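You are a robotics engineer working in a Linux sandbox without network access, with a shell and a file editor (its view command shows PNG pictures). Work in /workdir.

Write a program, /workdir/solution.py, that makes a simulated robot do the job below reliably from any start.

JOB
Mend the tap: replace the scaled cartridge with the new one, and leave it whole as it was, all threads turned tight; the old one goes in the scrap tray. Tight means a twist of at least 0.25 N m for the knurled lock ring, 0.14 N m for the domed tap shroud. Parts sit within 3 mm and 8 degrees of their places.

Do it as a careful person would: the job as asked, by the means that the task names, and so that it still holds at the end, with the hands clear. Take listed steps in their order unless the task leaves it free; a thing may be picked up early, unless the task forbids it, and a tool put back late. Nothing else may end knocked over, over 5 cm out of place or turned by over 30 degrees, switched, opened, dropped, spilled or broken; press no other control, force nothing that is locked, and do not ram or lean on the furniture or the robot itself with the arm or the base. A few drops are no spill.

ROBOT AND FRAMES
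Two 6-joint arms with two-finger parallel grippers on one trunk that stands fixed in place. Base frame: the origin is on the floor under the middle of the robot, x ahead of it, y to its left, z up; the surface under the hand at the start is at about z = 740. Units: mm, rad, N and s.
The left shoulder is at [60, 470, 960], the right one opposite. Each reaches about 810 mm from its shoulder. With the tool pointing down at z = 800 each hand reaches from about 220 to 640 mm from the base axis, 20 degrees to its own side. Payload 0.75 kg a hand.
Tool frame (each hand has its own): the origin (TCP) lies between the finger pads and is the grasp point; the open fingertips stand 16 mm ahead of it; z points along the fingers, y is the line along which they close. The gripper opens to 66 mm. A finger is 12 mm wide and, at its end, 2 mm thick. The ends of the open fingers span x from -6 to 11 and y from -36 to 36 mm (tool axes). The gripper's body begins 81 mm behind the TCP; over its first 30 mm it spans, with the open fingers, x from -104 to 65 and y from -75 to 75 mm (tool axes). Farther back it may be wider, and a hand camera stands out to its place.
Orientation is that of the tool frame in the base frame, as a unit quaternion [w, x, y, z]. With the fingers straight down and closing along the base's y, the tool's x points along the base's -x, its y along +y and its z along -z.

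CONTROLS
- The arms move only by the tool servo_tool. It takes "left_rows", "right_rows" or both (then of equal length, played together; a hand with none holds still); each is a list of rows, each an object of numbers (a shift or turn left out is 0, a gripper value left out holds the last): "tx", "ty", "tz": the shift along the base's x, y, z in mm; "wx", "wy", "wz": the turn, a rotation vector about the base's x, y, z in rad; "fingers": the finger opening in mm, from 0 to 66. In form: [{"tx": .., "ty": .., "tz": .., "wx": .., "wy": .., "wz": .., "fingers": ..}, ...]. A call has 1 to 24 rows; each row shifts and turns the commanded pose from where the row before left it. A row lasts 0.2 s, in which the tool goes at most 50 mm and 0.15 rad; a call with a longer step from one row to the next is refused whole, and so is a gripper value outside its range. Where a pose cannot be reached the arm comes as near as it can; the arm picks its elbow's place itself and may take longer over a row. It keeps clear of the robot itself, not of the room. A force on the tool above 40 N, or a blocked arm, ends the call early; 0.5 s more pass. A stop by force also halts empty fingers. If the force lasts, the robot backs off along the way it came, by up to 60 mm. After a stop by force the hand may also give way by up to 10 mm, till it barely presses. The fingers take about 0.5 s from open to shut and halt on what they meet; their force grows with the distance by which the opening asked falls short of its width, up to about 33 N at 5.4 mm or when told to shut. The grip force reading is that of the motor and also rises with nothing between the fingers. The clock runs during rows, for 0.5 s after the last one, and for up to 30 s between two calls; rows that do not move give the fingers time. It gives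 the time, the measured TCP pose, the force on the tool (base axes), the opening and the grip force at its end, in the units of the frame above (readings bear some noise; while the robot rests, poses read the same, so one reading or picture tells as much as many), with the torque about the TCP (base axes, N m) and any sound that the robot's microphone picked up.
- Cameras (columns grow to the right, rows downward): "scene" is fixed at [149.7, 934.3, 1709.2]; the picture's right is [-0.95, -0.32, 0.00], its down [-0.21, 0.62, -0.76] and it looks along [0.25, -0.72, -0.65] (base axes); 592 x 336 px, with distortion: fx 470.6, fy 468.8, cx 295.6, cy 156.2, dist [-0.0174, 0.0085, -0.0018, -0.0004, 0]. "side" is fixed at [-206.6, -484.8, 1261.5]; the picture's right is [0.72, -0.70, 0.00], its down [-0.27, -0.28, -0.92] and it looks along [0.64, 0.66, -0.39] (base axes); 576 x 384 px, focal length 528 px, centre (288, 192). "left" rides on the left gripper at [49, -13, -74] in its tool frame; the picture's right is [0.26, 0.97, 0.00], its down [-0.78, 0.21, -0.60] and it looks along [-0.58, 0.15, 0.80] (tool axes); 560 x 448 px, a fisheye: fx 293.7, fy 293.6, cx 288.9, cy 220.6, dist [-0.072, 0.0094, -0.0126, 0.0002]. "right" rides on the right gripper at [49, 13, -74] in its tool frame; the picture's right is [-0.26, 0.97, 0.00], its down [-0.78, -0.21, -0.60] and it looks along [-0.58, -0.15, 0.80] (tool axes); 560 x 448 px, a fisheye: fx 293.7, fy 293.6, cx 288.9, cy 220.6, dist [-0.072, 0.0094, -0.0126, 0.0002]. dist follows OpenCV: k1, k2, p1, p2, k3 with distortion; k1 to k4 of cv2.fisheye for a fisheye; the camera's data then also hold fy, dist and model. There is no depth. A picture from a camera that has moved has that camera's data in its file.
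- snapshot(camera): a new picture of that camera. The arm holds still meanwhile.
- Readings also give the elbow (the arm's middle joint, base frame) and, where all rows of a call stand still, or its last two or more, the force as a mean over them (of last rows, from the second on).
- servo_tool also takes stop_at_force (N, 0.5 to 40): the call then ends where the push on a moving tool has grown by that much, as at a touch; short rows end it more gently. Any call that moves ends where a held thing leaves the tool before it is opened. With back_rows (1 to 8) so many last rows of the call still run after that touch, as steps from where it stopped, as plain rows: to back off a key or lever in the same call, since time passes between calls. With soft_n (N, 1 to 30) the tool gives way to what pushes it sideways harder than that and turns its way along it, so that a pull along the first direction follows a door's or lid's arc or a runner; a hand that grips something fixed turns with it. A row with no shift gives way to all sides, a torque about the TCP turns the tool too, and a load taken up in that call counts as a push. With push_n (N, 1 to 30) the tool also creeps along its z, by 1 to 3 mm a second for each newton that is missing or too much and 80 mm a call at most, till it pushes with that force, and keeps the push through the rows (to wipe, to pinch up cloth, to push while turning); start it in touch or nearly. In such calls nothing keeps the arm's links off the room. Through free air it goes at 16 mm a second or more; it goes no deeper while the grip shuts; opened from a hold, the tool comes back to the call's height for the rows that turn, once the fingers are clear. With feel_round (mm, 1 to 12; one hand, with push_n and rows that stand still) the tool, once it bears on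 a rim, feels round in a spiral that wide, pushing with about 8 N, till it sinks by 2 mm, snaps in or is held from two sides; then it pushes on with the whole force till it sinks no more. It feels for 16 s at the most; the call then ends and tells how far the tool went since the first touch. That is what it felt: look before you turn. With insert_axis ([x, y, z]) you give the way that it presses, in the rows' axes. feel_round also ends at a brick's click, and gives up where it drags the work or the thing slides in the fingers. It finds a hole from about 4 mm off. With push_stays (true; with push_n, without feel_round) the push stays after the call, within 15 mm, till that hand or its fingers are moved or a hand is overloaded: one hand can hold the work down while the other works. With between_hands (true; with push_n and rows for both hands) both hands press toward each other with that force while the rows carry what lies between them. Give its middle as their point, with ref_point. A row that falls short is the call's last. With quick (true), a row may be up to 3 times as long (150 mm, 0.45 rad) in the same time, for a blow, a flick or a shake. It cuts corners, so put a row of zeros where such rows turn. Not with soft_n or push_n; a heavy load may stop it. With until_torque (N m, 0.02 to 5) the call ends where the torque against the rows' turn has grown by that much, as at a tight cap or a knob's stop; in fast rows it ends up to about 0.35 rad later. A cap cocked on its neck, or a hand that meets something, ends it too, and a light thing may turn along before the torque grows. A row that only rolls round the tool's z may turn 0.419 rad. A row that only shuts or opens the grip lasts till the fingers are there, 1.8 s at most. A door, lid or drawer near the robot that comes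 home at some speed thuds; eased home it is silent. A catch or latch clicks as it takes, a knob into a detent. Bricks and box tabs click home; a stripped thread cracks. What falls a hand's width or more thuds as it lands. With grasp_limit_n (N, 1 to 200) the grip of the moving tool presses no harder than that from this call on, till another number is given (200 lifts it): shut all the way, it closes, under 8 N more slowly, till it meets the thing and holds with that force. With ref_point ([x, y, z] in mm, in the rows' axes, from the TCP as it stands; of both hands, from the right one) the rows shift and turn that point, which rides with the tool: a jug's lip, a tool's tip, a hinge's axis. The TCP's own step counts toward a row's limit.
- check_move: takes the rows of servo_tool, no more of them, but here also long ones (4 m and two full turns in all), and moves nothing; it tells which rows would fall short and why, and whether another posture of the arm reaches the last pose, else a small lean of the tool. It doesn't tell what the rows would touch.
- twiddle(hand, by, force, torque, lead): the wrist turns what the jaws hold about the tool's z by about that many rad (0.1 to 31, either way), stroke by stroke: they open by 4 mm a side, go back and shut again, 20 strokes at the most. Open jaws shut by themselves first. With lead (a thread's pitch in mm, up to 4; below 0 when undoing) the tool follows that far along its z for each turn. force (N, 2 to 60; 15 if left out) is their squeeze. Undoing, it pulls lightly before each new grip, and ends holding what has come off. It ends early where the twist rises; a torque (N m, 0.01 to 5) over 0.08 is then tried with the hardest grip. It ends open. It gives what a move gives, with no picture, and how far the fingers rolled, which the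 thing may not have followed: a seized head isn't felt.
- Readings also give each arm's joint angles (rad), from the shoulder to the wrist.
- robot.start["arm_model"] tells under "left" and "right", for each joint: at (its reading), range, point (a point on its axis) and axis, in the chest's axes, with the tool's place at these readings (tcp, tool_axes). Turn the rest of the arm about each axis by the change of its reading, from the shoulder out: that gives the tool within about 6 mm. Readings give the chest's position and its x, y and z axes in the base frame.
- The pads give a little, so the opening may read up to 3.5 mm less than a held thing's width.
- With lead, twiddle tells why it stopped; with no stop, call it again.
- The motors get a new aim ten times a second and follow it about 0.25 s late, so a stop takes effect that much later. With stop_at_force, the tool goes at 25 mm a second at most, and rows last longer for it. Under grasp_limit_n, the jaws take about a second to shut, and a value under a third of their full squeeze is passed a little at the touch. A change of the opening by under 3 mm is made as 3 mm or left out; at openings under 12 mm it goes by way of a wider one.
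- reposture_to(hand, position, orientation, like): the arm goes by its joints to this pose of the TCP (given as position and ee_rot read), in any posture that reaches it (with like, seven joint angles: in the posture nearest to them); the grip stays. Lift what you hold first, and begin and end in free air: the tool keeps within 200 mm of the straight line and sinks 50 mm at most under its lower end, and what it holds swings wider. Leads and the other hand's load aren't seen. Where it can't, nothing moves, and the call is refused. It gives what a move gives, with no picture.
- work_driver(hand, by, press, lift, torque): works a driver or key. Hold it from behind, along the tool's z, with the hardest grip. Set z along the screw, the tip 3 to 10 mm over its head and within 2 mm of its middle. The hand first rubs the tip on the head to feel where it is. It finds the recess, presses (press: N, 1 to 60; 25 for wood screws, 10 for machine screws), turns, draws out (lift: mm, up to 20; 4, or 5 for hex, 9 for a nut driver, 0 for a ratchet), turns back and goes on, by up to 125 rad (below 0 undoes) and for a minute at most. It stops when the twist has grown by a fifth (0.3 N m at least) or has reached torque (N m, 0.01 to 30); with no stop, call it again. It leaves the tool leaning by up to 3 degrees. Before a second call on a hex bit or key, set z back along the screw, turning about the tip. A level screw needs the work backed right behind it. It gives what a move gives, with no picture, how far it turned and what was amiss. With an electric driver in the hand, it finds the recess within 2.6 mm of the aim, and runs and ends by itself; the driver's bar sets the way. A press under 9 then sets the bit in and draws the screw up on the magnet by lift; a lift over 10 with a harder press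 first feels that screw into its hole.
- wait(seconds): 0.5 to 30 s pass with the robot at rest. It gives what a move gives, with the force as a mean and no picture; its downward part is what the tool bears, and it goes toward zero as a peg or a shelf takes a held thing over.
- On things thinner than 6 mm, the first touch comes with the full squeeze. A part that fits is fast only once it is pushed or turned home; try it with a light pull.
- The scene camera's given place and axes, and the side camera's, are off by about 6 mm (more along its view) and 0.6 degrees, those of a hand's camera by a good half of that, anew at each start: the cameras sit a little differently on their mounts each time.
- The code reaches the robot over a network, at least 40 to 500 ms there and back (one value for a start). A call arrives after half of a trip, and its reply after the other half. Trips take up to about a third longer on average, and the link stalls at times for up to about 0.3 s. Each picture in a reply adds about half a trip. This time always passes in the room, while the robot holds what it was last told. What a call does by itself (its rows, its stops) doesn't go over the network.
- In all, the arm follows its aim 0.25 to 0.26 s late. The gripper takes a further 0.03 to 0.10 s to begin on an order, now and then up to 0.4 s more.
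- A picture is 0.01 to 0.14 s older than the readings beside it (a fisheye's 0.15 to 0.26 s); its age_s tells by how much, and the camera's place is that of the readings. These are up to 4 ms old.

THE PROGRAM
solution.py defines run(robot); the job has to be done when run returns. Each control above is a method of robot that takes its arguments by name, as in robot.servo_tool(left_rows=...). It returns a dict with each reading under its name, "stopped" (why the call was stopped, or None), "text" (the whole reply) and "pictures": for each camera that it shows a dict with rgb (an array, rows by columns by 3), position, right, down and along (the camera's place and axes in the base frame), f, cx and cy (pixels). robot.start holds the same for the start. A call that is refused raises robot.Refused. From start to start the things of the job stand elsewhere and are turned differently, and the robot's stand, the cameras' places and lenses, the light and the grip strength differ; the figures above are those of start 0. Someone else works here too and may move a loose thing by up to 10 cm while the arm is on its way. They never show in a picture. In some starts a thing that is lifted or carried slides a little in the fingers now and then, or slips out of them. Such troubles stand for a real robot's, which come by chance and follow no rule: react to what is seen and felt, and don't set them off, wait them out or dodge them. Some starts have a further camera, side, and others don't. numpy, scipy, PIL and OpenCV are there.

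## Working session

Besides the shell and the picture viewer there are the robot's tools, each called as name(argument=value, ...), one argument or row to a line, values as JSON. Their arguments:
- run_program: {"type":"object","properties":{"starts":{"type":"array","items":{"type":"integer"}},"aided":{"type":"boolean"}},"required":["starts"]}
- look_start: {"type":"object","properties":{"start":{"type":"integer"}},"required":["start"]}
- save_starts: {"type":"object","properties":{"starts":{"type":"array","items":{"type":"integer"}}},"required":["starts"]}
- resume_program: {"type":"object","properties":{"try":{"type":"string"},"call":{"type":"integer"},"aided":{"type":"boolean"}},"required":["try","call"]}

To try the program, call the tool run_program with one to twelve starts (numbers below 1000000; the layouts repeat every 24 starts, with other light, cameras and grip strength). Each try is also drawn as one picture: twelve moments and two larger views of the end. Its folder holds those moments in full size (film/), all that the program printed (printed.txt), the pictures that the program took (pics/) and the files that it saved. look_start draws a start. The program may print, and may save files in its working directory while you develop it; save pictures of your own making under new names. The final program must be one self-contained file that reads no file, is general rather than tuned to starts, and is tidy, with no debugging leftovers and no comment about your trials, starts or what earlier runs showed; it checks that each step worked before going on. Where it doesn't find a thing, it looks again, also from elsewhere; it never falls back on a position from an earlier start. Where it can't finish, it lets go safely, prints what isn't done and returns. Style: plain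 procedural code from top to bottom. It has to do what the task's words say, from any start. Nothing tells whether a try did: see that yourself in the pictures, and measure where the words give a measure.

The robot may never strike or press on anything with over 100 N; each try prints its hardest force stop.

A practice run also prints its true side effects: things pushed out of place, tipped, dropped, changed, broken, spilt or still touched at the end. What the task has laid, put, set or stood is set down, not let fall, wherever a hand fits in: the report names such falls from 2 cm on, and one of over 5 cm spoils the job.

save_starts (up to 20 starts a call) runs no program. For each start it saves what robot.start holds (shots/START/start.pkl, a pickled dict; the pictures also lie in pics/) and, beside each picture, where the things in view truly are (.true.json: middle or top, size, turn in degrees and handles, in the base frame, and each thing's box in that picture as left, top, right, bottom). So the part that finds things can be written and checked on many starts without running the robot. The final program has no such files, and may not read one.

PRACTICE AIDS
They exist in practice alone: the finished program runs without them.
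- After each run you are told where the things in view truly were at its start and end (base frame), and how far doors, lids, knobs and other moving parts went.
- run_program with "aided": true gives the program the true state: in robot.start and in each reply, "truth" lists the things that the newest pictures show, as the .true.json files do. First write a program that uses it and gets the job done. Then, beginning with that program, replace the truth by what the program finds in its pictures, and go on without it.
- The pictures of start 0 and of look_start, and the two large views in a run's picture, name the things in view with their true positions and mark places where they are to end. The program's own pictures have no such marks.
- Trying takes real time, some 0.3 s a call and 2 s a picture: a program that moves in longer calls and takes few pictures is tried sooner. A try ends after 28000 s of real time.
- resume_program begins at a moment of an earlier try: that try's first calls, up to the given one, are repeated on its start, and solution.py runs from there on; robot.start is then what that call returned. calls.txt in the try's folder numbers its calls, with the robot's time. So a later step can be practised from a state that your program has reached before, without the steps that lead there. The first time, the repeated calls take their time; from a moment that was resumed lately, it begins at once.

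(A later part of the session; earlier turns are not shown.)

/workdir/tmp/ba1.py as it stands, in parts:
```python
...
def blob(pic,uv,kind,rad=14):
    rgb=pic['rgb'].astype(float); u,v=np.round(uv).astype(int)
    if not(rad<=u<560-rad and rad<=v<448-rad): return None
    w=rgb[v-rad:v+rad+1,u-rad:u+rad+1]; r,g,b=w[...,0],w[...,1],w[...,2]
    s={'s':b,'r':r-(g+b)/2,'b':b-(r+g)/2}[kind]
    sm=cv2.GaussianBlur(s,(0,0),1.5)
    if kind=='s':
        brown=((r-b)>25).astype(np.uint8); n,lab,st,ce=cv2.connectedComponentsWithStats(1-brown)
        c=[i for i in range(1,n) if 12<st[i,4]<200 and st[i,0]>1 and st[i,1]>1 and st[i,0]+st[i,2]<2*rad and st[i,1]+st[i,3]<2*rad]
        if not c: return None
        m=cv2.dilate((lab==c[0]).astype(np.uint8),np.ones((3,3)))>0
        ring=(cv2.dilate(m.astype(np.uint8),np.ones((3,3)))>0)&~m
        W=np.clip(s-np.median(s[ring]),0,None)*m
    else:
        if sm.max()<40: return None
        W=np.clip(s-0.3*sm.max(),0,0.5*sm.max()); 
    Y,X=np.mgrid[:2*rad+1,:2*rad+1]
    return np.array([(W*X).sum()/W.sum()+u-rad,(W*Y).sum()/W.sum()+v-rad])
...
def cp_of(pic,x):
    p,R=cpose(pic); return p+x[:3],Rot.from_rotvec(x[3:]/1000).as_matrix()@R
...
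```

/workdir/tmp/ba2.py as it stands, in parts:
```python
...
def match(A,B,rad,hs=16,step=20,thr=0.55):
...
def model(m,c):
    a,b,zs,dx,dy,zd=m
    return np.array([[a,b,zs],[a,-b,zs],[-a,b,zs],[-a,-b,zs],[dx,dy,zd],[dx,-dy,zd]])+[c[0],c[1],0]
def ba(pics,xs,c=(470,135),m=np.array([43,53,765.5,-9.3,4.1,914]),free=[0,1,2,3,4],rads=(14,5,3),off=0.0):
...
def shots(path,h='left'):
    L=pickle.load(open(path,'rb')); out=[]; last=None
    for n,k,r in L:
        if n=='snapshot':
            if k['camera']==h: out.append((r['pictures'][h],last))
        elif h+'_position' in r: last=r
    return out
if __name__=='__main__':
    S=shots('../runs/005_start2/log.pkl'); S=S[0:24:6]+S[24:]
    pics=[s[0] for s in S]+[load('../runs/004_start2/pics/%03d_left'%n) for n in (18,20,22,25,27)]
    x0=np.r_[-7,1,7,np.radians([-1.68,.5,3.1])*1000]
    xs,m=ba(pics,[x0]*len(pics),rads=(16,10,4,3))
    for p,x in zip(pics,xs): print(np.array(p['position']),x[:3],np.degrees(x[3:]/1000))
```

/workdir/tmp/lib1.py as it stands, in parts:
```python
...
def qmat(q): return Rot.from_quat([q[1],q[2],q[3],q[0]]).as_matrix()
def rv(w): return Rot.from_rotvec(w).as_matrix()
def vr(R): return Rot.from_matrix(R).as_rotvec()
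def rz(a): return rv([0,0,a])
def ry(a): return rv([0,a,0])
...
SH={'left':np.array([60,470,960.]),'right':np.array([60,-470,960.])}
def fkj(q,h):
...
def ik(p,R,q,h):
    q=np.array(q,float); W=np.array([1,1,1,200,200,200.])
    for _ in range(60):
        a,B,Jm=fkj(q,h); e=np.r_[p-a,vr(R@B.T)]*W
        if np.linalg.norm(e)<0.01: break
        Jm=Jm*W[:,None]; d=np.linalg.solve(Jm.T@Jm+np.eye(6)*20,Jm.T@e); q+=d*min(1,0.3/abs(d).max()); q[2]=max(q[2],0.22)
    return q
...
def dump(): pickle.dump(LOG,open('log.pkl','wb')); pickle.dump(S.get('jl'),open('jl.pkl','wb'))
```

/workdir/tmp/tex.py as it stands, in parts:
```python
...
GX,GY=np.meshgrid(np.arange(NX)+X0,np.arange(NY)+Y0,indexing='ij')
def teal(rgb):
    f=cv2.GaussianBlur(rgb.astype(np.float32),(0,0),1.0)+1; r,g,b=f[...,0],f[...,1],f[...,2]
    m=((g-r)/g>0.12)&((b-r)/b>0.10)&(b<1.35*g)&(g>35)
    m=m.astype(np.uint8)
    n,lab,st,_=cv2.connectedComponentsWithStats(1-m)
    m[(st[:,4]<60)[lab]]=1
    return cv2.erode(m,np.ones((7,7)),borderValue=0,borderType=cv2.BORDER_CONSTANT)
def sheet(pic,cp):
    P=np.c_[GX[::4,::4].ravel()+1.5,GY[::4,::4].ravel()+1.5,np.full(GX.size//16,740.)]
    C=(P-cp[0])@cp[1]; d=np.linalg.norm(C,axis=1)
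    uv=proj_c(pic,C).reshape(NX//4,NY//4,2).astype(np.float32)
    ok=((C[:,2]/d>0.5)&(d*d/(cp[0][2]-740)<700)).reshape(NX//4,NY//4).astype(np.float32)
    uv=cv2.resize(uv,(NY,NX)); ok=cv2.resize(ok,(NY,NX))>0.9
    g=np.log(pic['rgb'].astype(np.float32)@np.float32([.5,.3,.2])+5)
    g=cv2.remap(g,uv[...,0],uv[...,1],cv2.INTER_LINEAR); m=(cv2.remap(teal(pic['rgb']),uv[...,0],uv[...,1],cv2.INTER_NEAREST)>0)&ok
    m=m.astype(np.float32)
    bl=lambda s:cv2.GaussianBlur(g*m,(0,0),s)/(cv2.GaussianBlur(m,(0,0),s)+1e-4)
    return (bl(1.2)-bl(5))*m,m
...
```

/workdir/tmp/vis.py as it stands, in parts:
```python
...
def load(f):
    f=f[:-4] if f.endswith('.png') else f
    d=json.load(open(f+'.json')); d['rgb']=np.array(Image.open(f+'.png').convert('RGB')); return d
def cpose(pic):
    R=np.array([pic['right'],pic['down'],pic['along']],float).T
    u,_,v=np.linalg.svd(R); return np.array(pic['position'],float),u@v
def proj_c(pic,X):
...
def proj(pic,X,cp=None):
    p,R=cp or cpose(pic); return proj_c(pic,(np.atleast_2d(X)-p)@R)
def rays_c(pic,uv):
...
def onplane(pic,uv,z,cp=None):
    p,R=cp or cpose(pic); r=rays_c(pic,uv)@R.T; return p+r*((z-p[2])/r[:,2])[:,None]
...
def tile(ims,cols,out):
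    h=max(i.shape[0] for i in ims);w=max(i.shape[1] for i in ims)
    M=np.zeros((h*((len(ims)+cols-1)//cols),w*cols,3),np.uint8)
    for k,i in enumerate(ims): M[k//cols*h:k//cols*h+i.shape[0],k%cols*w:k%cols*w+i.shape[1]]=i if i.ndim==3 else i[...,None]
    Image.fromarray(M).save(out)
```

View /workdir/tmp/a.png

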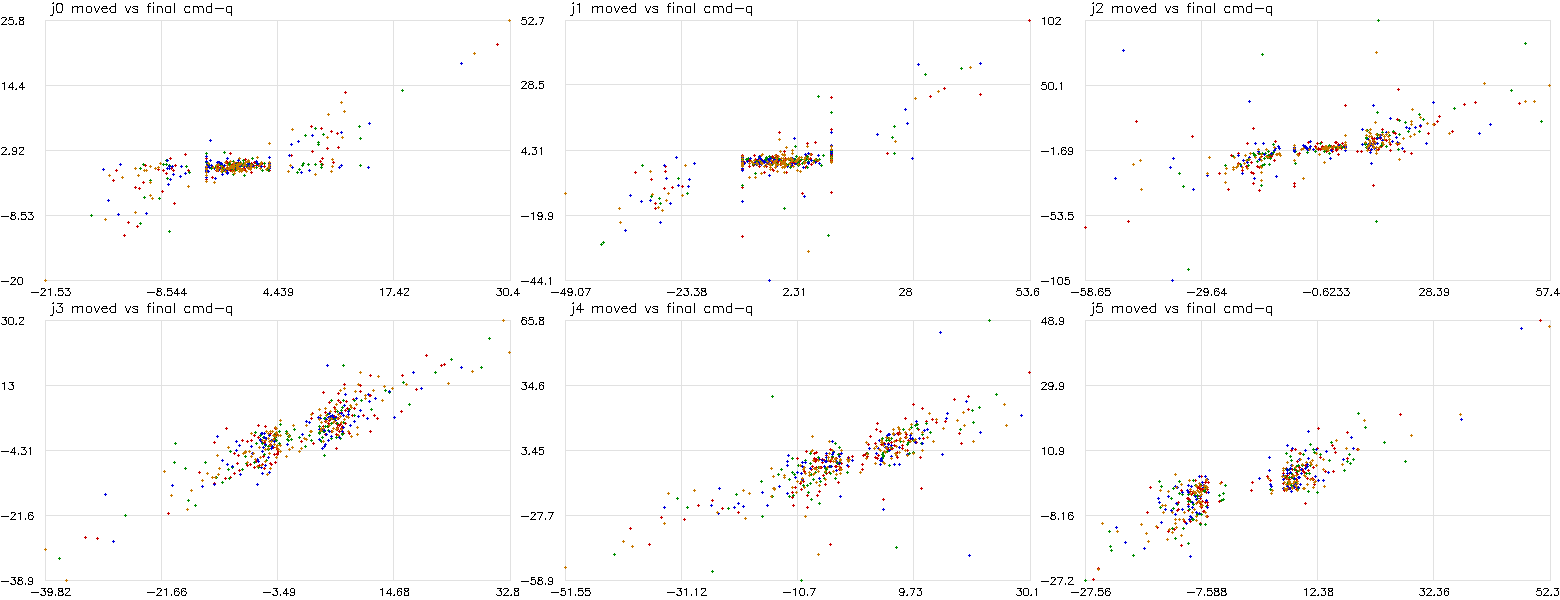

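```bash
cd /workdir/tmp; cat > cal.py <<'E'
from ba2 import *
import sys
def boot(pics):
    # rough common correction from screws of first pictures, then grow
    xs=[]; M=model([42,52,768.5,-9,4,914.4],(470,135))
    return xs
def guess(pic):
    M=model([42,52,768.5,-9,4,914.4],(470,135)); best=None
    rgb=pic['rgb'].astype(float); brown=((rgb[...,0]-rgb[...,2])>0.25*rgb[...,0]).astype(np.uint8)
    n,lab,st,ce=cv2.connectedComponentsWithStats(1-brown); C=ce[[i for i in range(1,n) if 12<st[i,4]<150]]
    import itertools
    uv=proj(pic,M[:4]); cand=[[None]+[c for c in C if np.linalg.norm(c-u)<45] for u in uv]
    for cs in itertools.product(*cand):
        idx=[i for i,c in enumerate(cs) if c is not None]
        if len(idx)<2: continue
        o=np.array([cs[i] for i in idx]); s=least_squares(lambda x:np.r_[(proj(pic,M[idx],cp_of(pic,x))-o).ravel(),x*[.12,.12,.12,.015,.015,.015]],np.zeros(6))
        sc=s.cost-5*len(idx)
        if best is None or sc<best[0]: best=(sc,s.x,len(idx))
    return best
def track(pic,x,refs):
    for rad in (20,8,4):
        cp=cp_of(pic,x); A=sheet(pic,cp); refs=sorted(refs,key=lambda B:-(A[1]*B[1])[::4,::4].sum())
        t=np.concatenate([match(A,B,rad,thr=0.45) for B in refs[:2]])
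        if len(t)<6: return x,0
        uv=proj(pic,np.c_[t[:,:2],np.full(len(t),740.)],cp); x0=x
        s=least_squares(lambda x:np.r_[(onplane(pic,uv,740,cp_of(pic,x))[:,:2]-t[:,2:]).ravel(),(x-x0)*.02],x,loss='soft_l1',f_scale=1); s=least_squares(lambda x:np.r_[(onplane(pic,uv,740,cp_of(pic,x))[:,:2]-t[:,2:]).ravel(),(x-x0)*.02],s.x,loss='cauchy',f_scale=.5); x=s.x
    return x,int((abs(s.fun[:-6])<.6).sum()/2)
for st in sys.argv[1:]:
    SL=shots(f'../runs/006_start{st}/log.pkl','left')[:21]; SR=shots(f'../runs/006_start{st}/log.pkl','right')[:10]
    pics=[s[0] for s in SL+SR]; xs=[]; refs=[]; good=[]
    for i,p in enumerate(pics):
        if i in(0,21):
            g=guess(p); x=g[1] if g else np.zeros(6); 
        if i: x,n=track(p,x,refs); good.append(n)
        xs.append(x); refs.append(sheet(p,cp_of(p,x)))
    print(good)
    xs,m=ba(pics,xs,m=np.array([42,52,768.5,-9,4,914.4]),free=[2,3,4,5],rads=(8,4))
    pickle.dump([(h,{k:v for k,v in p.items() if k!='rgb'},r,cp_of(p,x)) for h,(p,r),x in zip(['left']*21+['right']*10,SL+SR,xs)],open(f'cal{st}.pkl','wb'))
    print(np.round(xs[[0,3,9,16,22,26]],1))
E
(python3 cal.py 0 6 > c1.txt 2>&1 & python3 cal.py 11 12 > c2.txt 2>&1; wait); cat c1.txt c2.txt
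```

```text
[49, 35, 101, 37, 68, 58, 117, 140, 58, 92, 41, 55, 79, 138, 81, 71, 23, 0, 12, 160, 3, 0, 0, 40, 0, 0, 7, 0, 0, 0]
rad 8 ties 3976 med 0.24019710053298127 pts 44 0.07372347672622936 [ 42.    52.   768.55  -9.13   3.99 914.67]
rad 4 ties 3970 med 0.21765165804336561 pts 50 0.0592877314581699 [ 42.    52.   768.56  -9.05   3.99 914.54]
[[  3.4  -0.5  -1.1 -15.3   6.4  21.1]
 [  3.5  -0.1  -0.9 -15.7   5.7  20.4]
 [  4.6   0.1  -1.7  -8.   -2.8  41.1]
 [  4.4  -0.   -0.6  -6.2  10.9  27.9]
 [ -1.9  -5.1   6.4  11.7  -3.   29.5]
 [  0.    0.   -0.    0.   -0.    0. ]]
[158, 108, 335, 142, 184, 234, 248, 309, 124, 157, 98, 181, 233, 310, 222, 250, 139, 71, 118, 438, 142, 107, 139, 139, 138, 170, 130, 154, 85, 0]
rad 8 ties 14453 med 0.21517171822853243 pts 36 0.8520114980894107 [ 42.    52.   765.15   2.44   3.82 894.71]
rad 4 ties 13012 med 0.34358251156259456 pts 29 0.8728320222018766 [ 42.    52.   761.72  22.     3.24 872.52]
[[  74.    15.2  -83.7  -32.7   19.1 -335.3]
 [  43.5    5.5  -67.9  -33.5   20.2 -335.4]
 [ 152.8  -34.   -29.7  -27.    -3.7 -305.1]
 [  56.1   77.9  -48.2  -22.9   23.1 -324.3]
 [   4.    85.   -71.6   35.7   64.5 -364.3]
 [ -41.2  132.8  -44.    52.9   57.4 -402.5]]
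[102, 122, 282, 97, 93, 189, 140, 238, 100, 136, 88, 159, 192, 245, 114, 138, 129, 98, 149, 7, 88, 87, 139, 106, 167, 167, 131, 153, 88, 4]
rad 8 ties 12249 med 0.15683326018686827 pts 24 0.5302252861934136 [ 42.    52.   760.47 -30.8    3.9  841.42]
rad 4 ties 9076 med 0.35961422106803553 pts 13 42.56145536719451 [ 42.    52.   740.44 -62.61   3.85 637.73]
[[  71.7 -108.9 -352.1   32.9  -50.6  -87.2]
 [   3.6  -71.5 -286.5   33.9  -48.1  -88.2]
 [ 125.9 -314.2 -133.5   26.3  -28.5 -126. ]
 [ 146.2   29.3 -208.5   16.3  -57.2 -101.9]
 [  78.   153.5 -300.9   33.5    7.   -56.5]
 [  76.1  300.4 -193.1   22.7   -8.   -59.9]]
[0, 0, 195, 6, 4, 78, 4, 209, 5, 0, 5, 5, 4, 6, 0, 0, 5, 0, 0, 5, 0, 0, 0, 0, 0, 0, 0, 9, 0, 0]
rad 8 ties 1069 med 0.00017548925180221886 pts 5 28.452165459095582 [  42.     52.    316.8  -151.95   97.2   732.7 ]
rad 4 ties 576 med 0.0005647545501616946 pts 3 1.0513438155612675e-06 [ 42.    52.   800.97 -76.68  36.47 757.5 ]
[[   1.4    7.1    0.     2.1   -0.4    0.5]
 [  -0.     0.    -0.     0.     0.     0. ]
 [   0.    -0.    -0.    -0.     0.    -0. ]
 [   5.7   20.5 -208.6    5.8    4.2    0.8]
 [   0.    -0.    -0.    -0.    -0.    -0. ]
 [   0.    -0.    -0.     0.    -0.    -0. ]]
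```

```bash
cd /workdir/tmp; python3 -c "
from ba2 import *
ims=[]
for st in (0,6,11,12):
    S=shots(f'../runs/006_start{st}/log.pkl','left'); 
    p=S[0][0]; im=p['rgb'].copy()
    for u in proj(p,model([42,52,768.5,-9,4,914.4],(470,135))): cv2.circle(im,tuple(int(v) for v in u),3,(255,255,0))
    ims.append(im[::-1,::-1])
for st in (0,6,11,12):
    S=shots(f'../runs/006_start{st}/log.pkl','left'); p=S[0][0];t,m=sheet(p,cpose(p)); ims.append(np.clip(128+t*2500,0,255)[::-1,::-1].astype(np.uint8)[100:548,100:660])
tile(ims,4,'a.png'); Image.open('a.png').resize((1680,672)).save('a.png')
"
```

```text
(no output)
```

View /workdir/tmp/a.png

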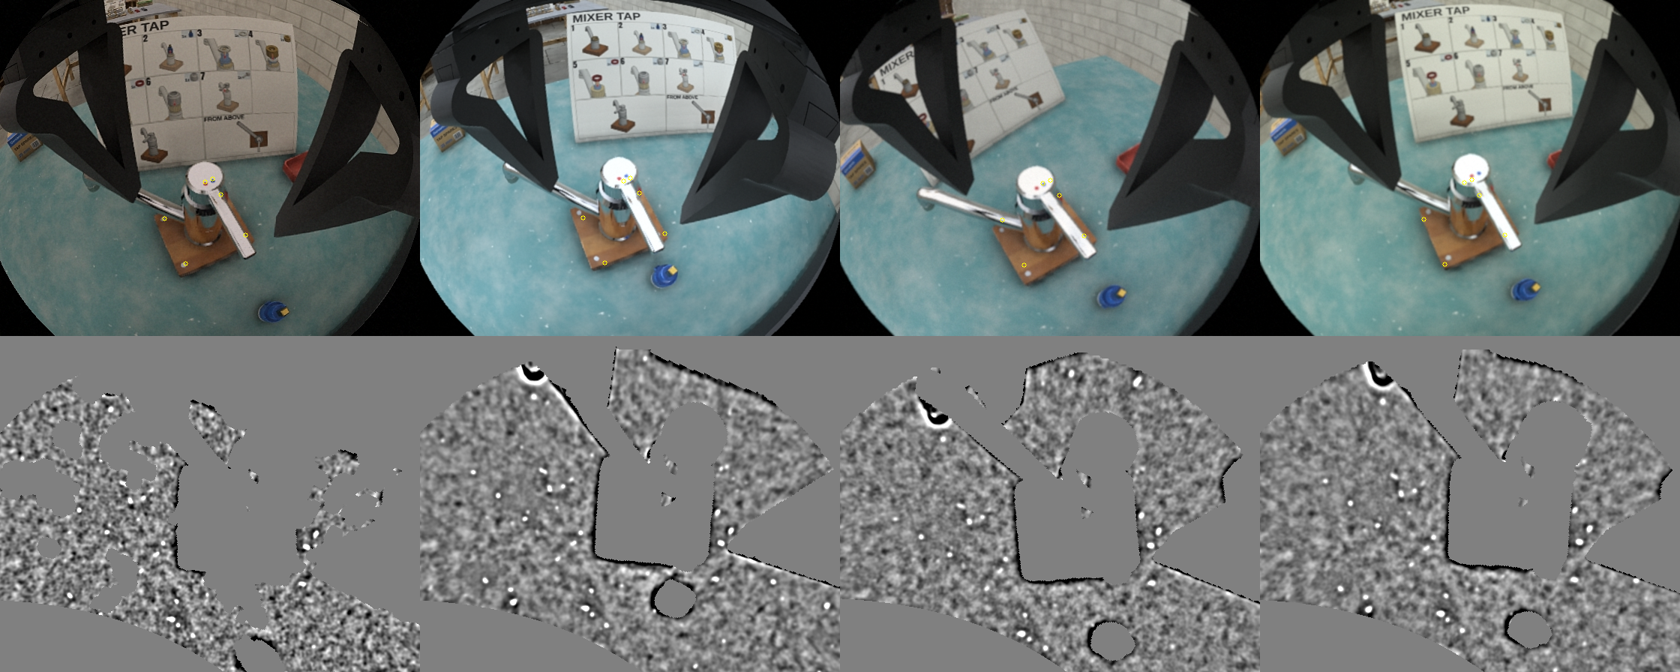

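```bash
cd /workdir/tmp; python3 - <<'E'
s=open('tex.py').read()
a=s.index('def teal'); b=s.index('def sheet')
s=s[:a]+'''TABLE=np.float32([100,145,150])
def norm(pic):
    if 'n' not in pic:
        rgb=pic['rgb'].astype(np.float32); f=cv2.GaussianBlur(rgb,(0,0),2)[::3,::3].reshape(-1,3)+1
        f=f[f.sum(1)>0.6*np.percentile(f.sum(1),75)]; k=np.log(f[:,1]*f[:,2]/f[:,0]**2)/2
        f=f[(k>np.percentile(k,90)-0.15)&(abs(np.log(f[:,2]/f[:,1]))<0.3)]
        pic['tc']=np.median(f,0); pic['n']=rgb*TABLE/pic['tc']
    return pic['n']
def teal(pic):
    f=np.log((cv2.GaussianBlur(norm(pic),(0,0),1.5)+3)/(TABLE+3)); r,g,b=f[...,0],f[...,1],f[...,2]
    m=((abs(r-(g+b)/2)<0.2)&(abs(b-g)<0.1)&(g>-0.6)&(g<0.4)).astype(np.uint8)
    n,lab,st,_=cv2.connectedComponentsWithStats(1-m)
    m[(st[:,4]<80)[lab]]=1
    return cv2.erode(m,np.ones((7,7)),borderValue=0,borderType=cv2.BORDER_CONSTANT)
'''+s[b:].replace("teal(pic['rgb'])","teal(pic)")
open('tex.py','w').write(s)
s=open('ba1.py').read().replace("rgb=pic['rgb'].astype(float); u,v","import tex; rgb=tex.norm(pic).astype(float); u,v"); open('ba1.py','w').write(s)
s=open('cal.py').read()
a=s.index('for st in sys.argv')
s=s[:a]+'''S=shots('../runs/005_start2/log.pkl'); S=S[0:24:6]+S[24:]
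pics=[s[0] for s in S]; xs,m=ba(pics,[np.r_[-7,1,5,np.radians([-1.68,.5,3.1])*1000]]*len(pics),m=np.array([42,52,768.5,-9,4,914.4]),free=[2,3,4,5],rads=(10,4))
sh=[sheet(p,cp_of(p,x)) for p,x in zip(pics,xs)]; W=sum(m for t,m in sh); MAP=(sum(t for t,m in sh)/(W+1e-6),(W>0).astype(np.float32))
def coarse(pic):
    t,m=sheet(pic,cpose(pic)); A=cv2.resize(np.clip(MAP[0],-.03,.05),None,fx=.5,fy=.5,interpolation=cv2.INTER_AREA); best=None
    for a in np.arange(-90,91,15):
      for wx in (-40,0,40):
       for wy in (-40,0,40):
        x=np.r_[0,0,0,wx,wy,a]; t,m=sheet(pic,cp_of(pic,x)); B=cv2.resize(np.clip(t,-.03,.05),None,fx=.5,fy=.5,interpolation=cv2.INTER_AREA)
        c=cv2.matchTemplate(A,B[15:-15,15:-15],cv2.TM_CCORR_NORMED); i,j=np.unravel_index(c.argmax(),c.shape)
        if best is None or c.max()>best[0]: best=(c.max(),x+[2*(i-15),2*(j-15),0,0,0,0])
    return best[1]
for st in sys.argv[1:]:
    SL=shots(f'../runs/006_start{st}/log.pkl','left')[:21]; SR=shots(f'../runs/006_start{st}/log.pkl','right')[:10]
    pics=[s[0] for s in SL+SR]; xs=[]; refs=[MAP]; good=[]
    for i,p in enumerate(pics):
        if i in(0,21): x=coarse(p)
        x1,n=track(p,x,refs)
        if n<20: x1,n=track(p,coarse(p),refs)
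        x=x1; good.append(n)
        xs.append(x); refs.append(sheet(p,cp_of(p,x)))
    print(good)
    xs,m=ba(pics,xs,m=np.array([42,52,768.5,-9,4,914.4]),free=[2,3,4,5],rads=(8,4))
    pickle.dump([(h,{k:v for k,v in p.items() if k not in('rgb','n')},r,cp_of(p,x)) for h,(p,r),x in zip(['left']*21+['right']*10,SL+SR,xs)],open(f'cal{st}.pkl','wb'))
    print(np.round(xs[[0,3,9,16,22,26]],1),pics[0]['tc'],pics[9]['tc'])
'''
open('cal.py','w').write(s)
E
(python3 cal.py 0 6 > c1.txt 2>&1 & python3 cal.py 11 12 > c2.txt 2>&1; wait); cat c1.txt c2.txt
```

```text
rad 10 ties 8867 med 0.08514844649482711 pts 49 0.07466882884534698 [ 42.    52.   768.44  -8.73   4.   914.12]
rad 4 ties 9110 med 0.07596768696815559 pts 49 0.08084602242735173 [ 42.    52.   768.44  -8.85   4.   914.11]
[258, 302, 141, 282, 183, 267, 217, 370, 330, 155, 183, 127, 198, 258, 359, 282, 271, 123, 22, 23, 423, 211, 186, 232, 262, 159, 172, 152, 183, 79, 168]
rad 8 ties 12567 med 0.22018247747845976 pts 64 0.0999208231485369 [ 42.    52.   768.46  -8.99   3.97 914.45]
rad 4 ties 12721 med 0.21677218061876147 pts 63 0.1018172786481557 [ 42.    52.   768.47  -9.     3.97 914.61]
[[  3.9  -1.2  -1.3 -13.9   7.6  21.9]
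 [  3.6  -0.3  -1.1 -15.1   6.   21.3]
 [  4.2  -0.4  -1.5  -7.4  -2.7  43.3]
 [  4.6  -0.3  -0.9  -5.7  10.9  29.2]
 [ -2.6  -5.4   4.7  13.8  -6.4  29.9]
 [ -3.   -2.8   4.8  15.4  -4.9  24.8]] [ 81.8  101.78  97.68] [68.18 87.04 83.73]
[307, 397, 180, 389, 248, 349, 309, 451, 368, 177, 209, 147, 237, 312, 474, 376, 342, 187, 93, 127, 546, 242, 200, 247, 254, 158, 154, 119, 174, 83, 145]
rad 8 ties 15702 med 0.13279041610992692 pts 61 0.10772761011621412 [ 42.    52.   768.55  -8.99   4.01 914.21]
rad 4 ties 15630 med 0.12880785791097082 pts 61 0.11153055843419679 [ 42.    52.   768.57  -9.06   4.   914.2 ]
[[ -7.7  -1.6   3.6 -35.1  12.1  64. ]
 [ -7.   -1.1   3.7 -36.3  11.3  63.9]
 [ -5.9  -5.2   4.3 -26.1  -8.9  94.1]
 [ -5.8  -3.    3.5 -26.4  17.6  75.2]
 [  6.5 -11.4   2.9  23.1  68.7  34.7]
 [  4.7  -7.1   3.8  40.8  66.   -3.5]] [120.58 162.12 169.06] [107.68 149.42 156.19]
rad 10 ties 9007 med 0.08488628957033484 pts 49 0.07697649958680586 [ 42.    52.   768.45  -8.76   4.   914.14]
rad 4 ties 8758 med 0.07713215803856599 pts 49 0.07955069184910712 [ 42.    52.   768.44  -8.82   4.   914.15]
[238, 299, 229, 339, 190, 248, 238, 381, 348, 142, 189, 136, 214, 288, 410, 254, 230, 164, 103, 141, 423, 250, 234, 294, 274, 222, 214, 174, 225, 173, 220]
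rad 8 ties 15572 med 0.18531462019650036 pts 59 0.1234337048985239 [ 42.    52.   768.54  -9.08   4.01 914.11]
rad 4 ties 15559 med 0.18817565606335052 pts 58 0.11863176076160187 [ 42.    52.   768.56  -9.11   4.   913.98]
[[  -0.6   -4.8   -6.9   30.2  -52.7  -87.4]
 [  -1.7   -5.    -7.1   32.   -50.9  -87.9]
 [   0.6    0.3   -4.9   26.5  -29.6 -126.1]
 [  -2.    -4.1   -9.4   15.7  -56.  -102.3]
 [  -5.4    1.4   -0.3   33.4    7.1  -57.2]
 [  -5.1    3.9   -0.8   22.8   -8.1  -61.5]] [108.49 142.62 144.91] [ 93.59 127.87 130.87]
[292, 396, 183, 369, 249, 307, 304, 444, 379, 163, 201, 139, 237, 297, 447, 368, 301, 175, 89, 122, 507, 252, 212, 249, 256, 177, 182, 141, 196, 109, 168]
rad 8 ties 15571 med 0.1643468280256002 pts 65 0.10876720647308957 [ 42.    52.   768.53  -8.82   3.99 914.58]
rad 4 ties 15925 med 0.1669045615490461 pts 64 0.11460705503660051 [ 42.    52.   768.53  -8.81   4.   914.32]
[[ 1.9  2.4 -2.6 12.  22.9 36.1]
 [ 2.2  2.8 -2.5 10.9 24.2 35.2]
 [ 0.9  0.5 -2.2  1.1 26.4 43.3]
 [ 3.1  2.8 -2.9 19.4 18.6 39.3]
 [ 0.6  0.6 -0.2  2.9  5.9 -1.2]
 [ 2.3  1.5 -0.1  4.7  6.1 -3.6]] [113.91 150.52 145.86] [102.82 140.88 136.34]
```

```bash
cd /workdir/tmp; cat > fitk.py <<'E'
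import pickle
from lib1 import *
from vis import cpose
from scipy.optimize import least_squares
CAM={'left':(np.array([49,-13,-74.]),np.array([[0.26,0.97,0],[-0.78,0.21,-0.6],[-0.58,0.15,0.8]]).T),'right':(np.array([49,13,-74.]),np.array([[-0.26,0.97,0],[-0.78,-0.21,-0.6],[-0.58,-0.15,0.8]]).T)}
def prep(st,h):
    D=[d for d in pickle.load(open(f'cal{st}.pkl','rb')) if d[0]==h]
    T=[(np.array(r[h+'_position']),qmat(r[h+'_ee_rot']),*cpose(p)) for _,p,r,_ in D]
    mp=np.mean([(c-p)@R for p,R,c,C in T],0); mR=Rot.from_matrix([R.T@C for p,R,c,C in T]).mean().as_matrix()
    out=[]
    for (_,p,r,cp),(_,_,c,C) in zip(D,T):
        R=C@mR.T; q=ik(c-R@mp,R,np.delete(r[h+'_joint angles'],2),h); out.append((q,cp))
    return out,mp,mR
def grav(q,h):
    p,R,Jm=fkj(q,h); w=p-200*R[:,2]; a=Jm[3:].T
    el=SH[h]+rz(q[0]*(-1 if h=='left' else 1))@ry(q[1])@[59.55,0,300]
    ms=[(0.8,SH[h]+(el-SH[h])*.7,1),(0.75,el+(w-el)*.55,2),(0.75,w+R[:,2]*75,4)]
    P=[SH[h],SH[h],el,w,w,w]
    return np.array([sum(a[j]@np.cross((c-P[j])/1000,[0,0,-9.81*m]) for m,c,k in ms if k>=j) for j in range(6)])
def fit(st,h,mode,pr=False):
    D,mp,mR=prep(st,h); G=[grav(q,h) for q,_ in D]; q0=np.mean([q for q,_ in D],0)
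    def res(z):
        o=[]
        for (q,(c,C)),g in zip(D,G):
            qq=q+z[:6]/1000
            if 'g' in mode: qq=qq+z[18:24]*g/1000
            if 'l' in mode: qq=qq+z[24:30]*(q-q0)/1000
            if 's' in mode: qq=qq+z[30:36]*(q-q0)**2/1000
            p,R,_=fkj(qq,h)
            if 'b' in mode: B=rv(z[15:18]/1000); p=SH[h]+B@(p-SH[h])+z[12:15]; R=B@R
            o.append(np.r_[p+R@(mp+z[6:9])-c,vr(R@rv(z[9:12]/1000)@mR@C.T)*300])
        return np.r_[np.ravel(o),z[:6]*.003,z[6:9]*.03,z[9:12]*.03,z[12:18]*.02,z[18:]*.003]
    s=least_squares(res,np.zeros(36),loss='soft_l1'); r=s.fun[:6*len(D)].reshape(-1,6)
    print(st,h,mode,'rms',np.sqrt((r**2).mean(0)))
    if pr:
        np.set_printoptions(precision=1); print('   off',s.x[:6],'cam',s.x[6:12],'base',s.x[12:18],'g',s.x[18:24],'lin',s.x[24:30],'sq',s.x[30:36]); np.set_printoptions(precision=2)
    return r,mp,mR
if __name__=='__main__':
  for st in (0,6,11,12):
    for mode in ('','g','l','gl','glb','gls'): r,mp,mR=fit(st,'left',mode,mode in('gl','gls'))
  print(mp,mR.T.round(4))
E
python3 fitk.py
```

```text
0 left  rms [0.48 0.4  0.27 0.45 0.28 0.29]
0 left g rms [0.46 0.38 0.28 0.44 0.29 0.29]
0 left l rms [0.39 0.35 0.31 0.47 0.28 0.31]
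0 left gl rms [0.4  0.35 0.31 0.45 0.28 0.31]
   off [-9.7  1.5 -2.4 25.9  3.  11.2] cam [-3.1  1.6  2.1 -9.7 -6.5 -0.1] base [0. 0. 0. 0. 0. 0.] g [  0.   -0.2   0.4 -11.1  -3.    0. ] lin [ 0.8 -1.1 -2.1  5.7 -2.1  0.2] sq [0. 0. 0. 0. 0. 0.]
0 left glb rms [0.2  0.27 0.25 0.29 0.2  0.28]
0 left gls rms [0.42 0.35 0.27 0.43 0.28 0.3 ]
   off [-9.8  7.9  0.9 25.9  2.  11.1] cam [-3.1  1.6  1.9 -9.7 -6.5 -0.1] base [ 0. -0. -0. -0.  0.  0.] g [  0.   -1.1  -0.2 -17.3  -0.2   0. ] lin [ 0.8  3.6 -2.2  1.1 -1.4  0. ] sq [ 0.9  0.5 -2.  -1.4  0.7  0.2]
6 left  rms [0.78 0.64 0.58 0.6  0.45 0.32]
6 left g rms [0.71 0.62 0.48 0.46 0.6  0.35]
6 left l rms [0.52 0.34 0.52 0.47 0.57 0.35]
6 left gl rms [0.51 0.34 0.51 0.48 0.55 0.35]
   off [-11.8 -10.4  13.1  33.4 -11.8  51.7] cam [ 5.  -3.6 -3.5  2.1 -7.  -0.4] base [-0.  0.  0. -0. -0.  0.] g [ 0.   0.4 -0.3  5.7 -2.1  0. ] lin [ 4.9 -2.8 -3.9  5.1 -4.3 -0.7] sq [0. 0. 0. 0. 0. 0.]
6 left glb rms [0.21 0.18 0.17 0.18 0.22 0.11]
6 left gls rms [0.47 0.35 0.53 0.46 0.54 0.34]
   off [-11.5 -14.2  15.9  33.2 -10.6  51.7] cam [ 5.  -3.7 -3.3  2.3 -7.  -0.4] base [ 0. -0.  0.  0.  0. -0.] g [ 0.   0.9 -1.3  1.2 -3.3 -0. ] lin [ 4.3 -5.8 -4.6  6.1 -5.2 -0.8] sq [-5.4  1.1  0.3  0.7 -5.5  0.2]
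11 left  rms [1.13 1.25 1.03 0.97 0.76 0.72]
11 left g rms [0.91 1.32 0.77 0.58 1.03 0.79]
11 left l rms [1.03 1.2  0.79 0.62 0.99 0.6 ]
11 left gl rms [1.02 1.24 0.78 0.61 0.97 0.61]
   off [ 27.5  -7.6  11.3 -57.  -29.6 -56.2] cam [-2.  -1.6  3.  -0.3 -0.9  0.7] base [-0.  0. -0. -0. -0.  0.] g [-0.   0.6  0.9 37.5  0.7  0. ] lin [   2.8    0.6   -2.4 -103.3   -3.7   -1.3] sq [0. 0. 0. 0. 0. 0.]
11 left glb rms [0.24 0.3  0.27 0.26 0.27 0.21]
11 left gls rms [0.73 1.28 0.77 0.57 0.92 0.61]
   off [ 29.1 -30.1  27.5 -57.9 -25.4 -56.5] cam [-2.  -1.9  4.1  0.6 -1.   0.7] base [ 0. -0.  0. -0.  0. -0.] g [-0.   3.6 -4.9 25.8  3.6 -0. ] lin [  0.1 -14.5  -4.3 -98.3  -4.1  -2. ] sq [-22.2  12.7  -2.9   8.8  -2.9   0.8]
12 left  rms [0.45 1.06 0.59 0.41 0.28 0.21]
12 left g rms [0.41 1.06 0.42 0.43 0.24 0.2 ]
12 left l rms [0.4  0.93 0.46 0.45 0.27 0.24]
12 left gl rms [0.39 0.93 0.47 0.42 0.25 0.23]
   off [ -9.9  11.3 -18.2   9.3  26.3  25.4] cam [ 1.   1.1  2.4 -2.1  1.4 -0.3] base [ 0.  0.  0.  0. -0.  0.] g [  0.    0.3   0.5 -18.3   8.8  -0. ] lin [-2.7 -3.3  2.1 77.2  2.2 -0.2] sq [0. 0. 0. 0. 0. 0.]
12 left glb rms [0.26 0.22 0.22 0.18 0.18 0.13]
12 left gls rms [0.36 0.9  0.35 0.43 0.29 0.26]
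   off [-10.1 -10.9 -13.5   9.5  29.6  25.4] cam [ 1.   1.1  3.3 -2.4  1.3 -0.3] base [-0.  0.  0. -0. -0.  0.] g [ -0.    3.4  -1.8 -23.3   7.3   0. ] lin [ -2.5 -18.5   1.9  81.7   1.4  -0.2] sq [ 5.4  8.   0.8 10.5 -1.9 -0. ]
[ 48.55 -13.   -73.98] [[ 0.26  0.97 -0.  ]
 [-0.78  0.21 -0.6 ]
 [-0.58  0.15  0.8 ]]
```

```bash
cd /workdir/tmp; python3 -c "
from fitk import *
for h in ('left','right'):
  for st in (0,6,11,12):
    for mode in ('b','gb'): r,mp,mR=fit(st,h,mode,True)
  print(mp,mR.T.round(4))
" | sed 's/lin.*//'
```

```text
0 left b rms [0.23 0.26 0.25 0.34 0.22 0.29]
   off [-7.9  5.4 -4.  25.8  3.  12.9] cam [ -3.5   1.5   1.  -10.1  -5.9  -0.2] base [-0.2  1.2 -0.9 -2.5 -2.6  0.2] g [0. 0. 0. 0. 0. 0.] 
0 left gb rms [0.23 0.26 0.25 0.3  0.23 0.29]
   off [-8.1  7.1 -6.1 25.7  2.5 12.7] cam [ -3.5   1.4   0.9 -10.1  -5.8  -0.2] base [-0.4  1.2 -0.8 -2.6 -2.7  0.2] g [ -0.   -0.1   0.7 -18.5  -3.4   0. ] 
6 left b rms [0.22 0.18 0.19 0.21 0.23 0.13]
   off [-11.7   8.1   3.9  37.2 -12.3  50.8] cam [ 4.4 -3.7 -3.7  1.9 -6.2 -0.4] base [-1.7  1.7  0.9 -2.1 -8.7  0.3] g [0. 0. 0. 0. 0. 0.] 
6 left gb rms [0.22 0.18 0.17 0.17 0.23 0.12]
   off [-11.8  10.5   3.5  37.5 -12.8  50.6] cam [ 4.5 -3.7 -3.4  1.8 -6.4 -0.4] base [-1.8  1.8  1.5 -1.9 -8.9  0.3] g [-0.  -0.2  0.  35.9  3.6  0. ] 
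11 left b rms [0.28 0.32 0.29 0.28 0.29 0.21]
   off [ 15.5  15.2  -4.9 -49.  -22.6 -69.9] cam [-2.  -1.3  3.4  1.4 -0.6  0.8] base [ -5.4  -2.1  -0.    1.9 -12.   -0.4] g [0. 0. 0. 0. 0. 0.] 
11 left gb rms [0.28 0.32 0.29 0.26 0.28 0.22]
   off [ 15.4  15.7  -5.5 -49.  -22.8 -69.9] cam [-2.  -1.3  3.8  1.3 -0.7  0.8] base [ -5.5  -2.1   0.4   1.8 -11.9  -0.4] g [ 0.  -0.   0.1  2.5  4.8  0. ] 
12 left b rms [0.3  0.21 0.2  0.2  0.2  0.17]
   off [-3.6  6.3 -0.5  9.6 22.4 31.4] cam [ 1.2  1.   2.5 -2.   1.  -0.4] base [ 4.6  0.6 -0.5 -2.  -3.8  0.1] g [0. 0. 0. 0. 0. 0.] 
12 left gb rms [0.29 0.22 0.21 0.19 0.18 0.17]
   off [-3.8  7.7 -0.7  9.8 22.2 31.2] cam [ 1.2  1.   2.8 -2.1  0.9 -0.4] base [ 4.5  0.7 -0.1 -1.9 -3.8  0.1] g [  0.   -0.1  -0.1 -37.3   3.    0. ] 
[ 48.55 -13.   -73.98] [[ 0.26  0.97 -0.  ]
 [-0.78  0.21 -0.6 ]
 [-0.58  0.15  0.8 ]]
0 right b rms [0.36 0.44 0.33 0.26 0.32 0.21]
   off [ -4.5 -10.5  13.1  11.9 -14.9 -35.8] cam [  2.3   1.9 -11.7   5.   -2.1  -0.4] base [ 0.2 -0.  -7.4  2.   3.  -0.1] g [0. 0. 0. 0. 0. 0.] 
0 right gb rms [0.31 0.41 0.33 0.35 0.22 0.21]
   off [ -5.2  -5.6   5.8  11.8 -14.9 -36.4] cam [  2.3   1.9 -11.2   5.   -2.2  -0.4] base [-0.5 -0.2 -6.5  1.7  3.5 -0.1] g [ 0.  -0.4  1.6 30.9 -4.3  0. ] 
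6 right b rms [0.33 0.27 0.31 0.4  0.22 0.22]
   off [-22.3   3.    9.5  78.7  29.5 -57.7] cam [ 0.8  0.5 -5.1 -0.5 -0.  -0.6] base [ 9.3 -2.7 -6.6 11.5 -8.9 -0.5] g [0. 0. 0. 0. 0. 0.] 
6 right gb rms [0.35 0.31 0.25 0.33 0.17 0.21]
   off [-21.8   0.7   8.4  78.7  29.9 -57.2] cam [ 0.8  0.5 -6.  -0.5  0.  -0.6] base [ 9.7 -2.6 -7.6 11.8 -9.2 -0.5] g [  0.    0.2   0.8   0.  -13.1   0. ] 
11 right b rms [0.28 0.44 0.17 0.23 0.25 0.27]
   off [ -1.7  -8.7   5.1   7.5 -16.1  55.5] cam [ 3.8  1.7 -3.8 -1.4 -3.   0.5] base [-0.1  1.2 -5.8  3.   4.9 -0. ] g [0. 0. 0. 0. 0. 0.] 
11 right gb rms [0.22 0.38 0.16 0.22 0.15 0.27]
   off [ -2.4  -2.7  -0.8   7.8 -16.   54.7] cam [ 3.8  1.7 -3.7 -1.4 -3.1  0.5] base [-0.7  1.  -5.1  2.8  4.9 -0.1] g [ -0.   -0.5   1.2 -16.8  -7.    0. ] 
12 right b rms [0.28 0.25 0.26 0.31 0.29 0.19]
   off [ 0.4 -0.3 -0.   3.1  4.9  2.5] cam [-1.8 -0.1 -4.3 -5.6  0.8  0. ] base [ 1.6  0.1 -6.7  1.6 -4.1 -0. ] g [0. 0. 0. 0. 0. 0.] 
12 right gb rms [0.34 0.26 0.22 0.27 0.18 0.19]
   off [ 1.  -5.8  5.1  3.4  5.6  3. ] cam [-1.8 -0.1 -5.6 -5.7  0.9  0. ] base [ 2.4  0.3 -8.5  1.6 -4.6  0. ] g [ -0.    0.5  -0.8  21.5 -10.    0. ] 
[ 48.53  13.73 -73.7 ] [[-0.26  0.97 -0.  ]
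 [-0.78 -0.21 -0.6 ]
 [-0.58 -0.15  0.8 ]]
```

```bash
cd /workdir
cd tmp; python3 -c "
from ba2 import *
ims=[]
for st in (0,6,11):
    S=shots(f'../runs/006_start{st}/log.pkl','left')
    for k in (24,21,23):
        n=np.clip(norm(S[k][0])/255,0,1)**0.6*255
        ims.append(cv2.resize(n.astype(np.uint8)[::-1,::-1][200:340,140:410],None,fx=2.2,fy=2.2,interpolation=cv2.INTER_CUBIC))
tile(ims,3,'a.png')
"
```

```text
(no output)
```

View /workdir/tmp/a.png

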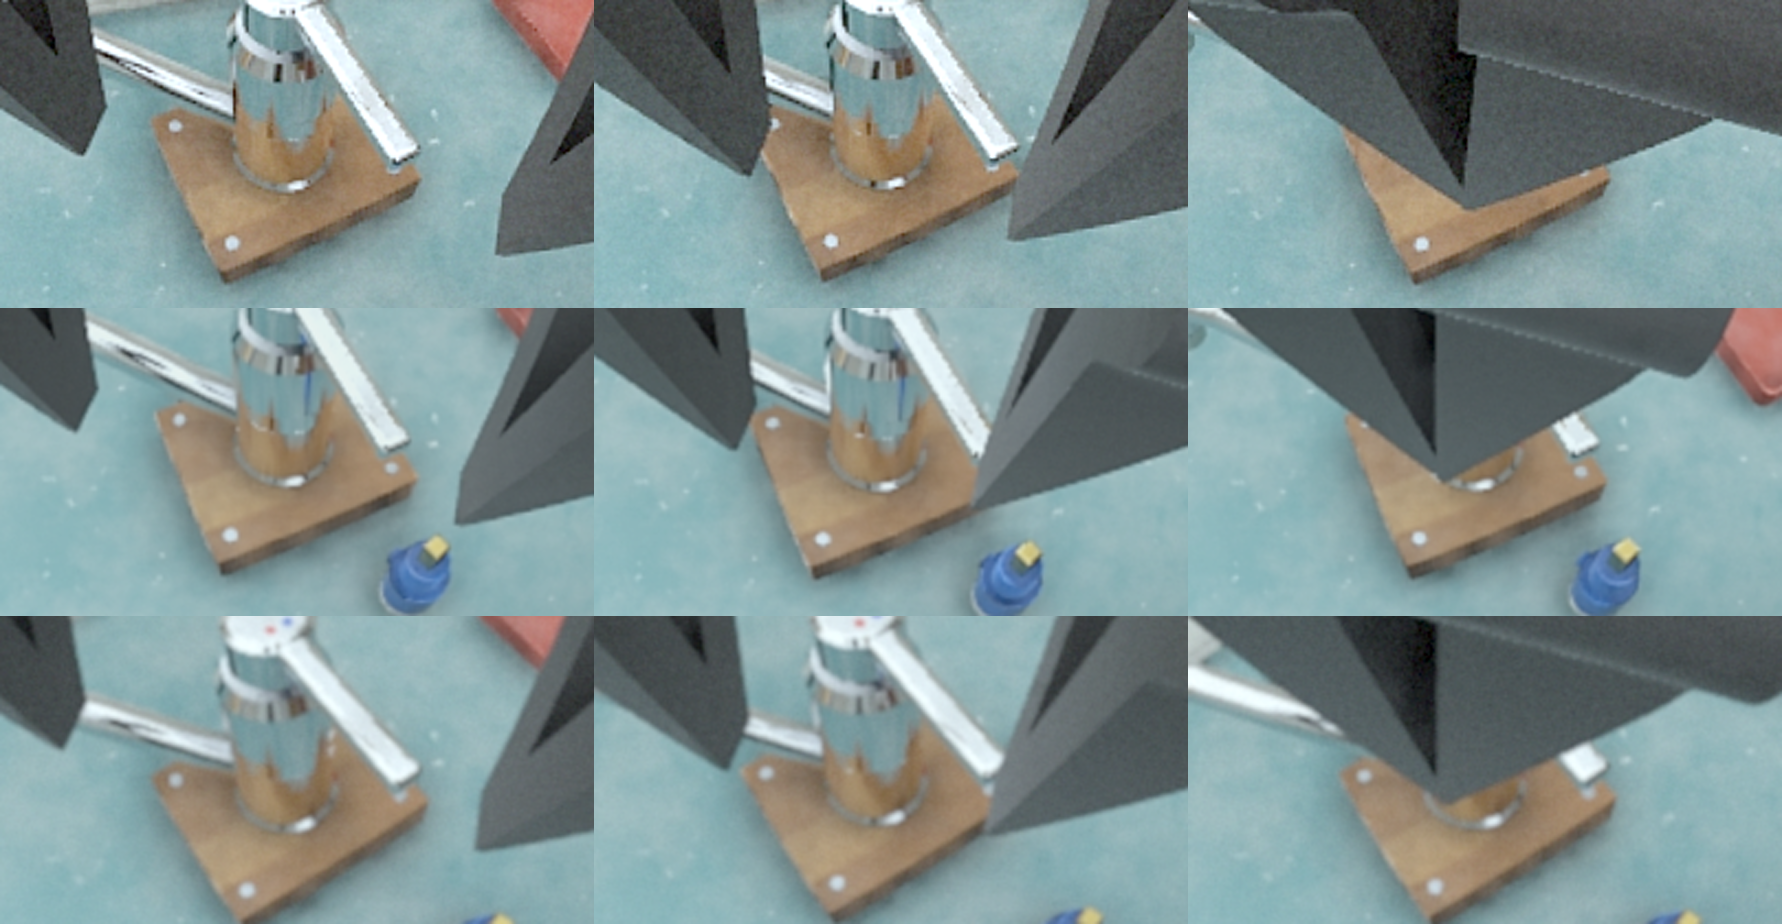

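```bash
cd /workdir/tmp; cat > fing.py <<'E'
from ba2 import *
from fitk import prep,fit
import fitk,lib1
from scipy.ndimage import map_coordinates
def edgepts(g,a,b,rad,n=12):
    d=(b-a)/np.linalg.norm(b-a); nrm=np.array([-d[1],d[0]]); out=[]; s=np.arange(-rad,rad+.01,.25)
    for t in np.linspace(.15,.85,n):
        p=a+(b-a)*t; P=p+s[:,None]*nrm; v=map_coordinates(g,[P[:,1],P[:,0]],order=1); gr=abs(np.gradient(v)); i=gr.argmax()
        w=np.clip(gr-0.5*gr[i],0,None)*(abs(s-s[i])<2.5); out.append(p+nrm*(w@s)/w.sum())
    return np.array(out)
def corners(pic,g,mp,mR,w,sg):
    # rough corners from polygon
    m=(g<0.55*np.median(g[60:200,150:400])+20).astype(np.uint8); m=cv2.morphologyEx(m,cv2.MORPH_OPEN,np.ones((3,3)))
    uvA,uvB=proj_c(pic,(np.array([[-6,sg*w/2,16],[6,sg*(w/2+1),16]])-mp)@mR)
    cs=cv2.findContours(m,cv2.RETR_LIST,cv2.CHAIN_APPROX_NONE)[0]; c=min([c for c in cs if len(c)>200],key=lambda c:np.linalg.norm(c[:,0]-uvB,axis=1).min())[:,0].astype(float)
    i=np.linalg.norm(c-(uvA+uvB)/2,axis=1).argmin(); c=np.roll(c,60-i,0)[:120]
    best=None
    for a in range(25,70):
        for b in range(a+12,min(a+40,95)):
            e=0
            for s in (c[a-25:a],c[a:b],c[b:b+25]): e+=np.linalg.svd(s-s.mean(0),compute_uv=False)[1]**2
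            if best is None or e<best[0]: best=(e,a,b)
    _,a,b=best; V=[c[a-25],c[a],c[b],c[b+25]]; Ls=[]
    for k in range(3):
        r=rays_c(pic,edgepts(g,V[k],V[k+1],3.5)); Ls.append(np.linalg.svd(r)[2][2])
    P=[np.cross(Ls[0],Ls[1]),np.cross(Ls[1],Ls[2])]; P=[p/np.linalg.norm(p)*np.sign(p[2]) for p in P]
    return sorted(P,key=lambda p:-p[1]),rays_c(pic,np.array([V[0],V[3]]))
from scipy.optimize import least_squares as ls
keep={}
def grab(f,x0,**k):
    s=ls(f,x0,**k); keep['x']=s.x; return s
fitk.least_squares=grab
for h,n0 in (('left',21),('right',10)):
  for st in (0,6,11,12):
    _,mp,mR=fit(st,h,'b'); z=keep['x']; mp1=mp+z[6:9]; mR=lib1.rv(z[9:12]/1000)@mR
    S=shots(f'../runs/006_start{st}/log.pkl',h); pic=S[0][0]
    g=cv2.GaussianBlur(np.percentile([norm(s[0]).mean(2) for s in S[:n0]],60,axis=0),(0,0),.7)
    out=[]
    for sg in (-1,1):
        P,_=corners(pic,g,mp1,mR,66,sg)
        for p in P:
            d=mR@p; out.append(mp1+d*(sg*33-mp1[1])/d[1]); out[-1]=np.r_[mp1+d*(16-mp1[2])/d[2]][:2]
    print('   dz',z[8].round(1),np.array(out).ravel())
E
python3 fing.py | grep -v rms
```

```text
   dz 1.0 [ -2.25 -33.03  21.64 -23.59  -2.12  33.49   8.27  33.49]
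   dz -3.7 [ -1.67 -32.68  13.73 -28.06  -1.72  33.22   8.47  33.25]
   dz 3.4 [ -8.75 -35.1   -1.76 -32.73  -1.56  33.23   8.42  33.29]
   dz 2.5 [-12.46 -36.7   -2.5  -33.22  -2.01  33.85   8.23  33.93]
   dz -11.7 [ -5.36 -35.11   5.54 -34.99   4.85  36.24   5.43  34.79]
   dz -5.1 [ -2.88 -34.89   7.56 -34.8    6.61  36.36   7.4   34.06]
   dz -3.8 [ -3.4  -34.59   7.4  -34.66  -6.48  35.27  -2.95  34.1 ]
   dz -4.3 [ -3.01 -33.31   7.45 -33.39  -3.4   34.74  -2.77  34.52]
```

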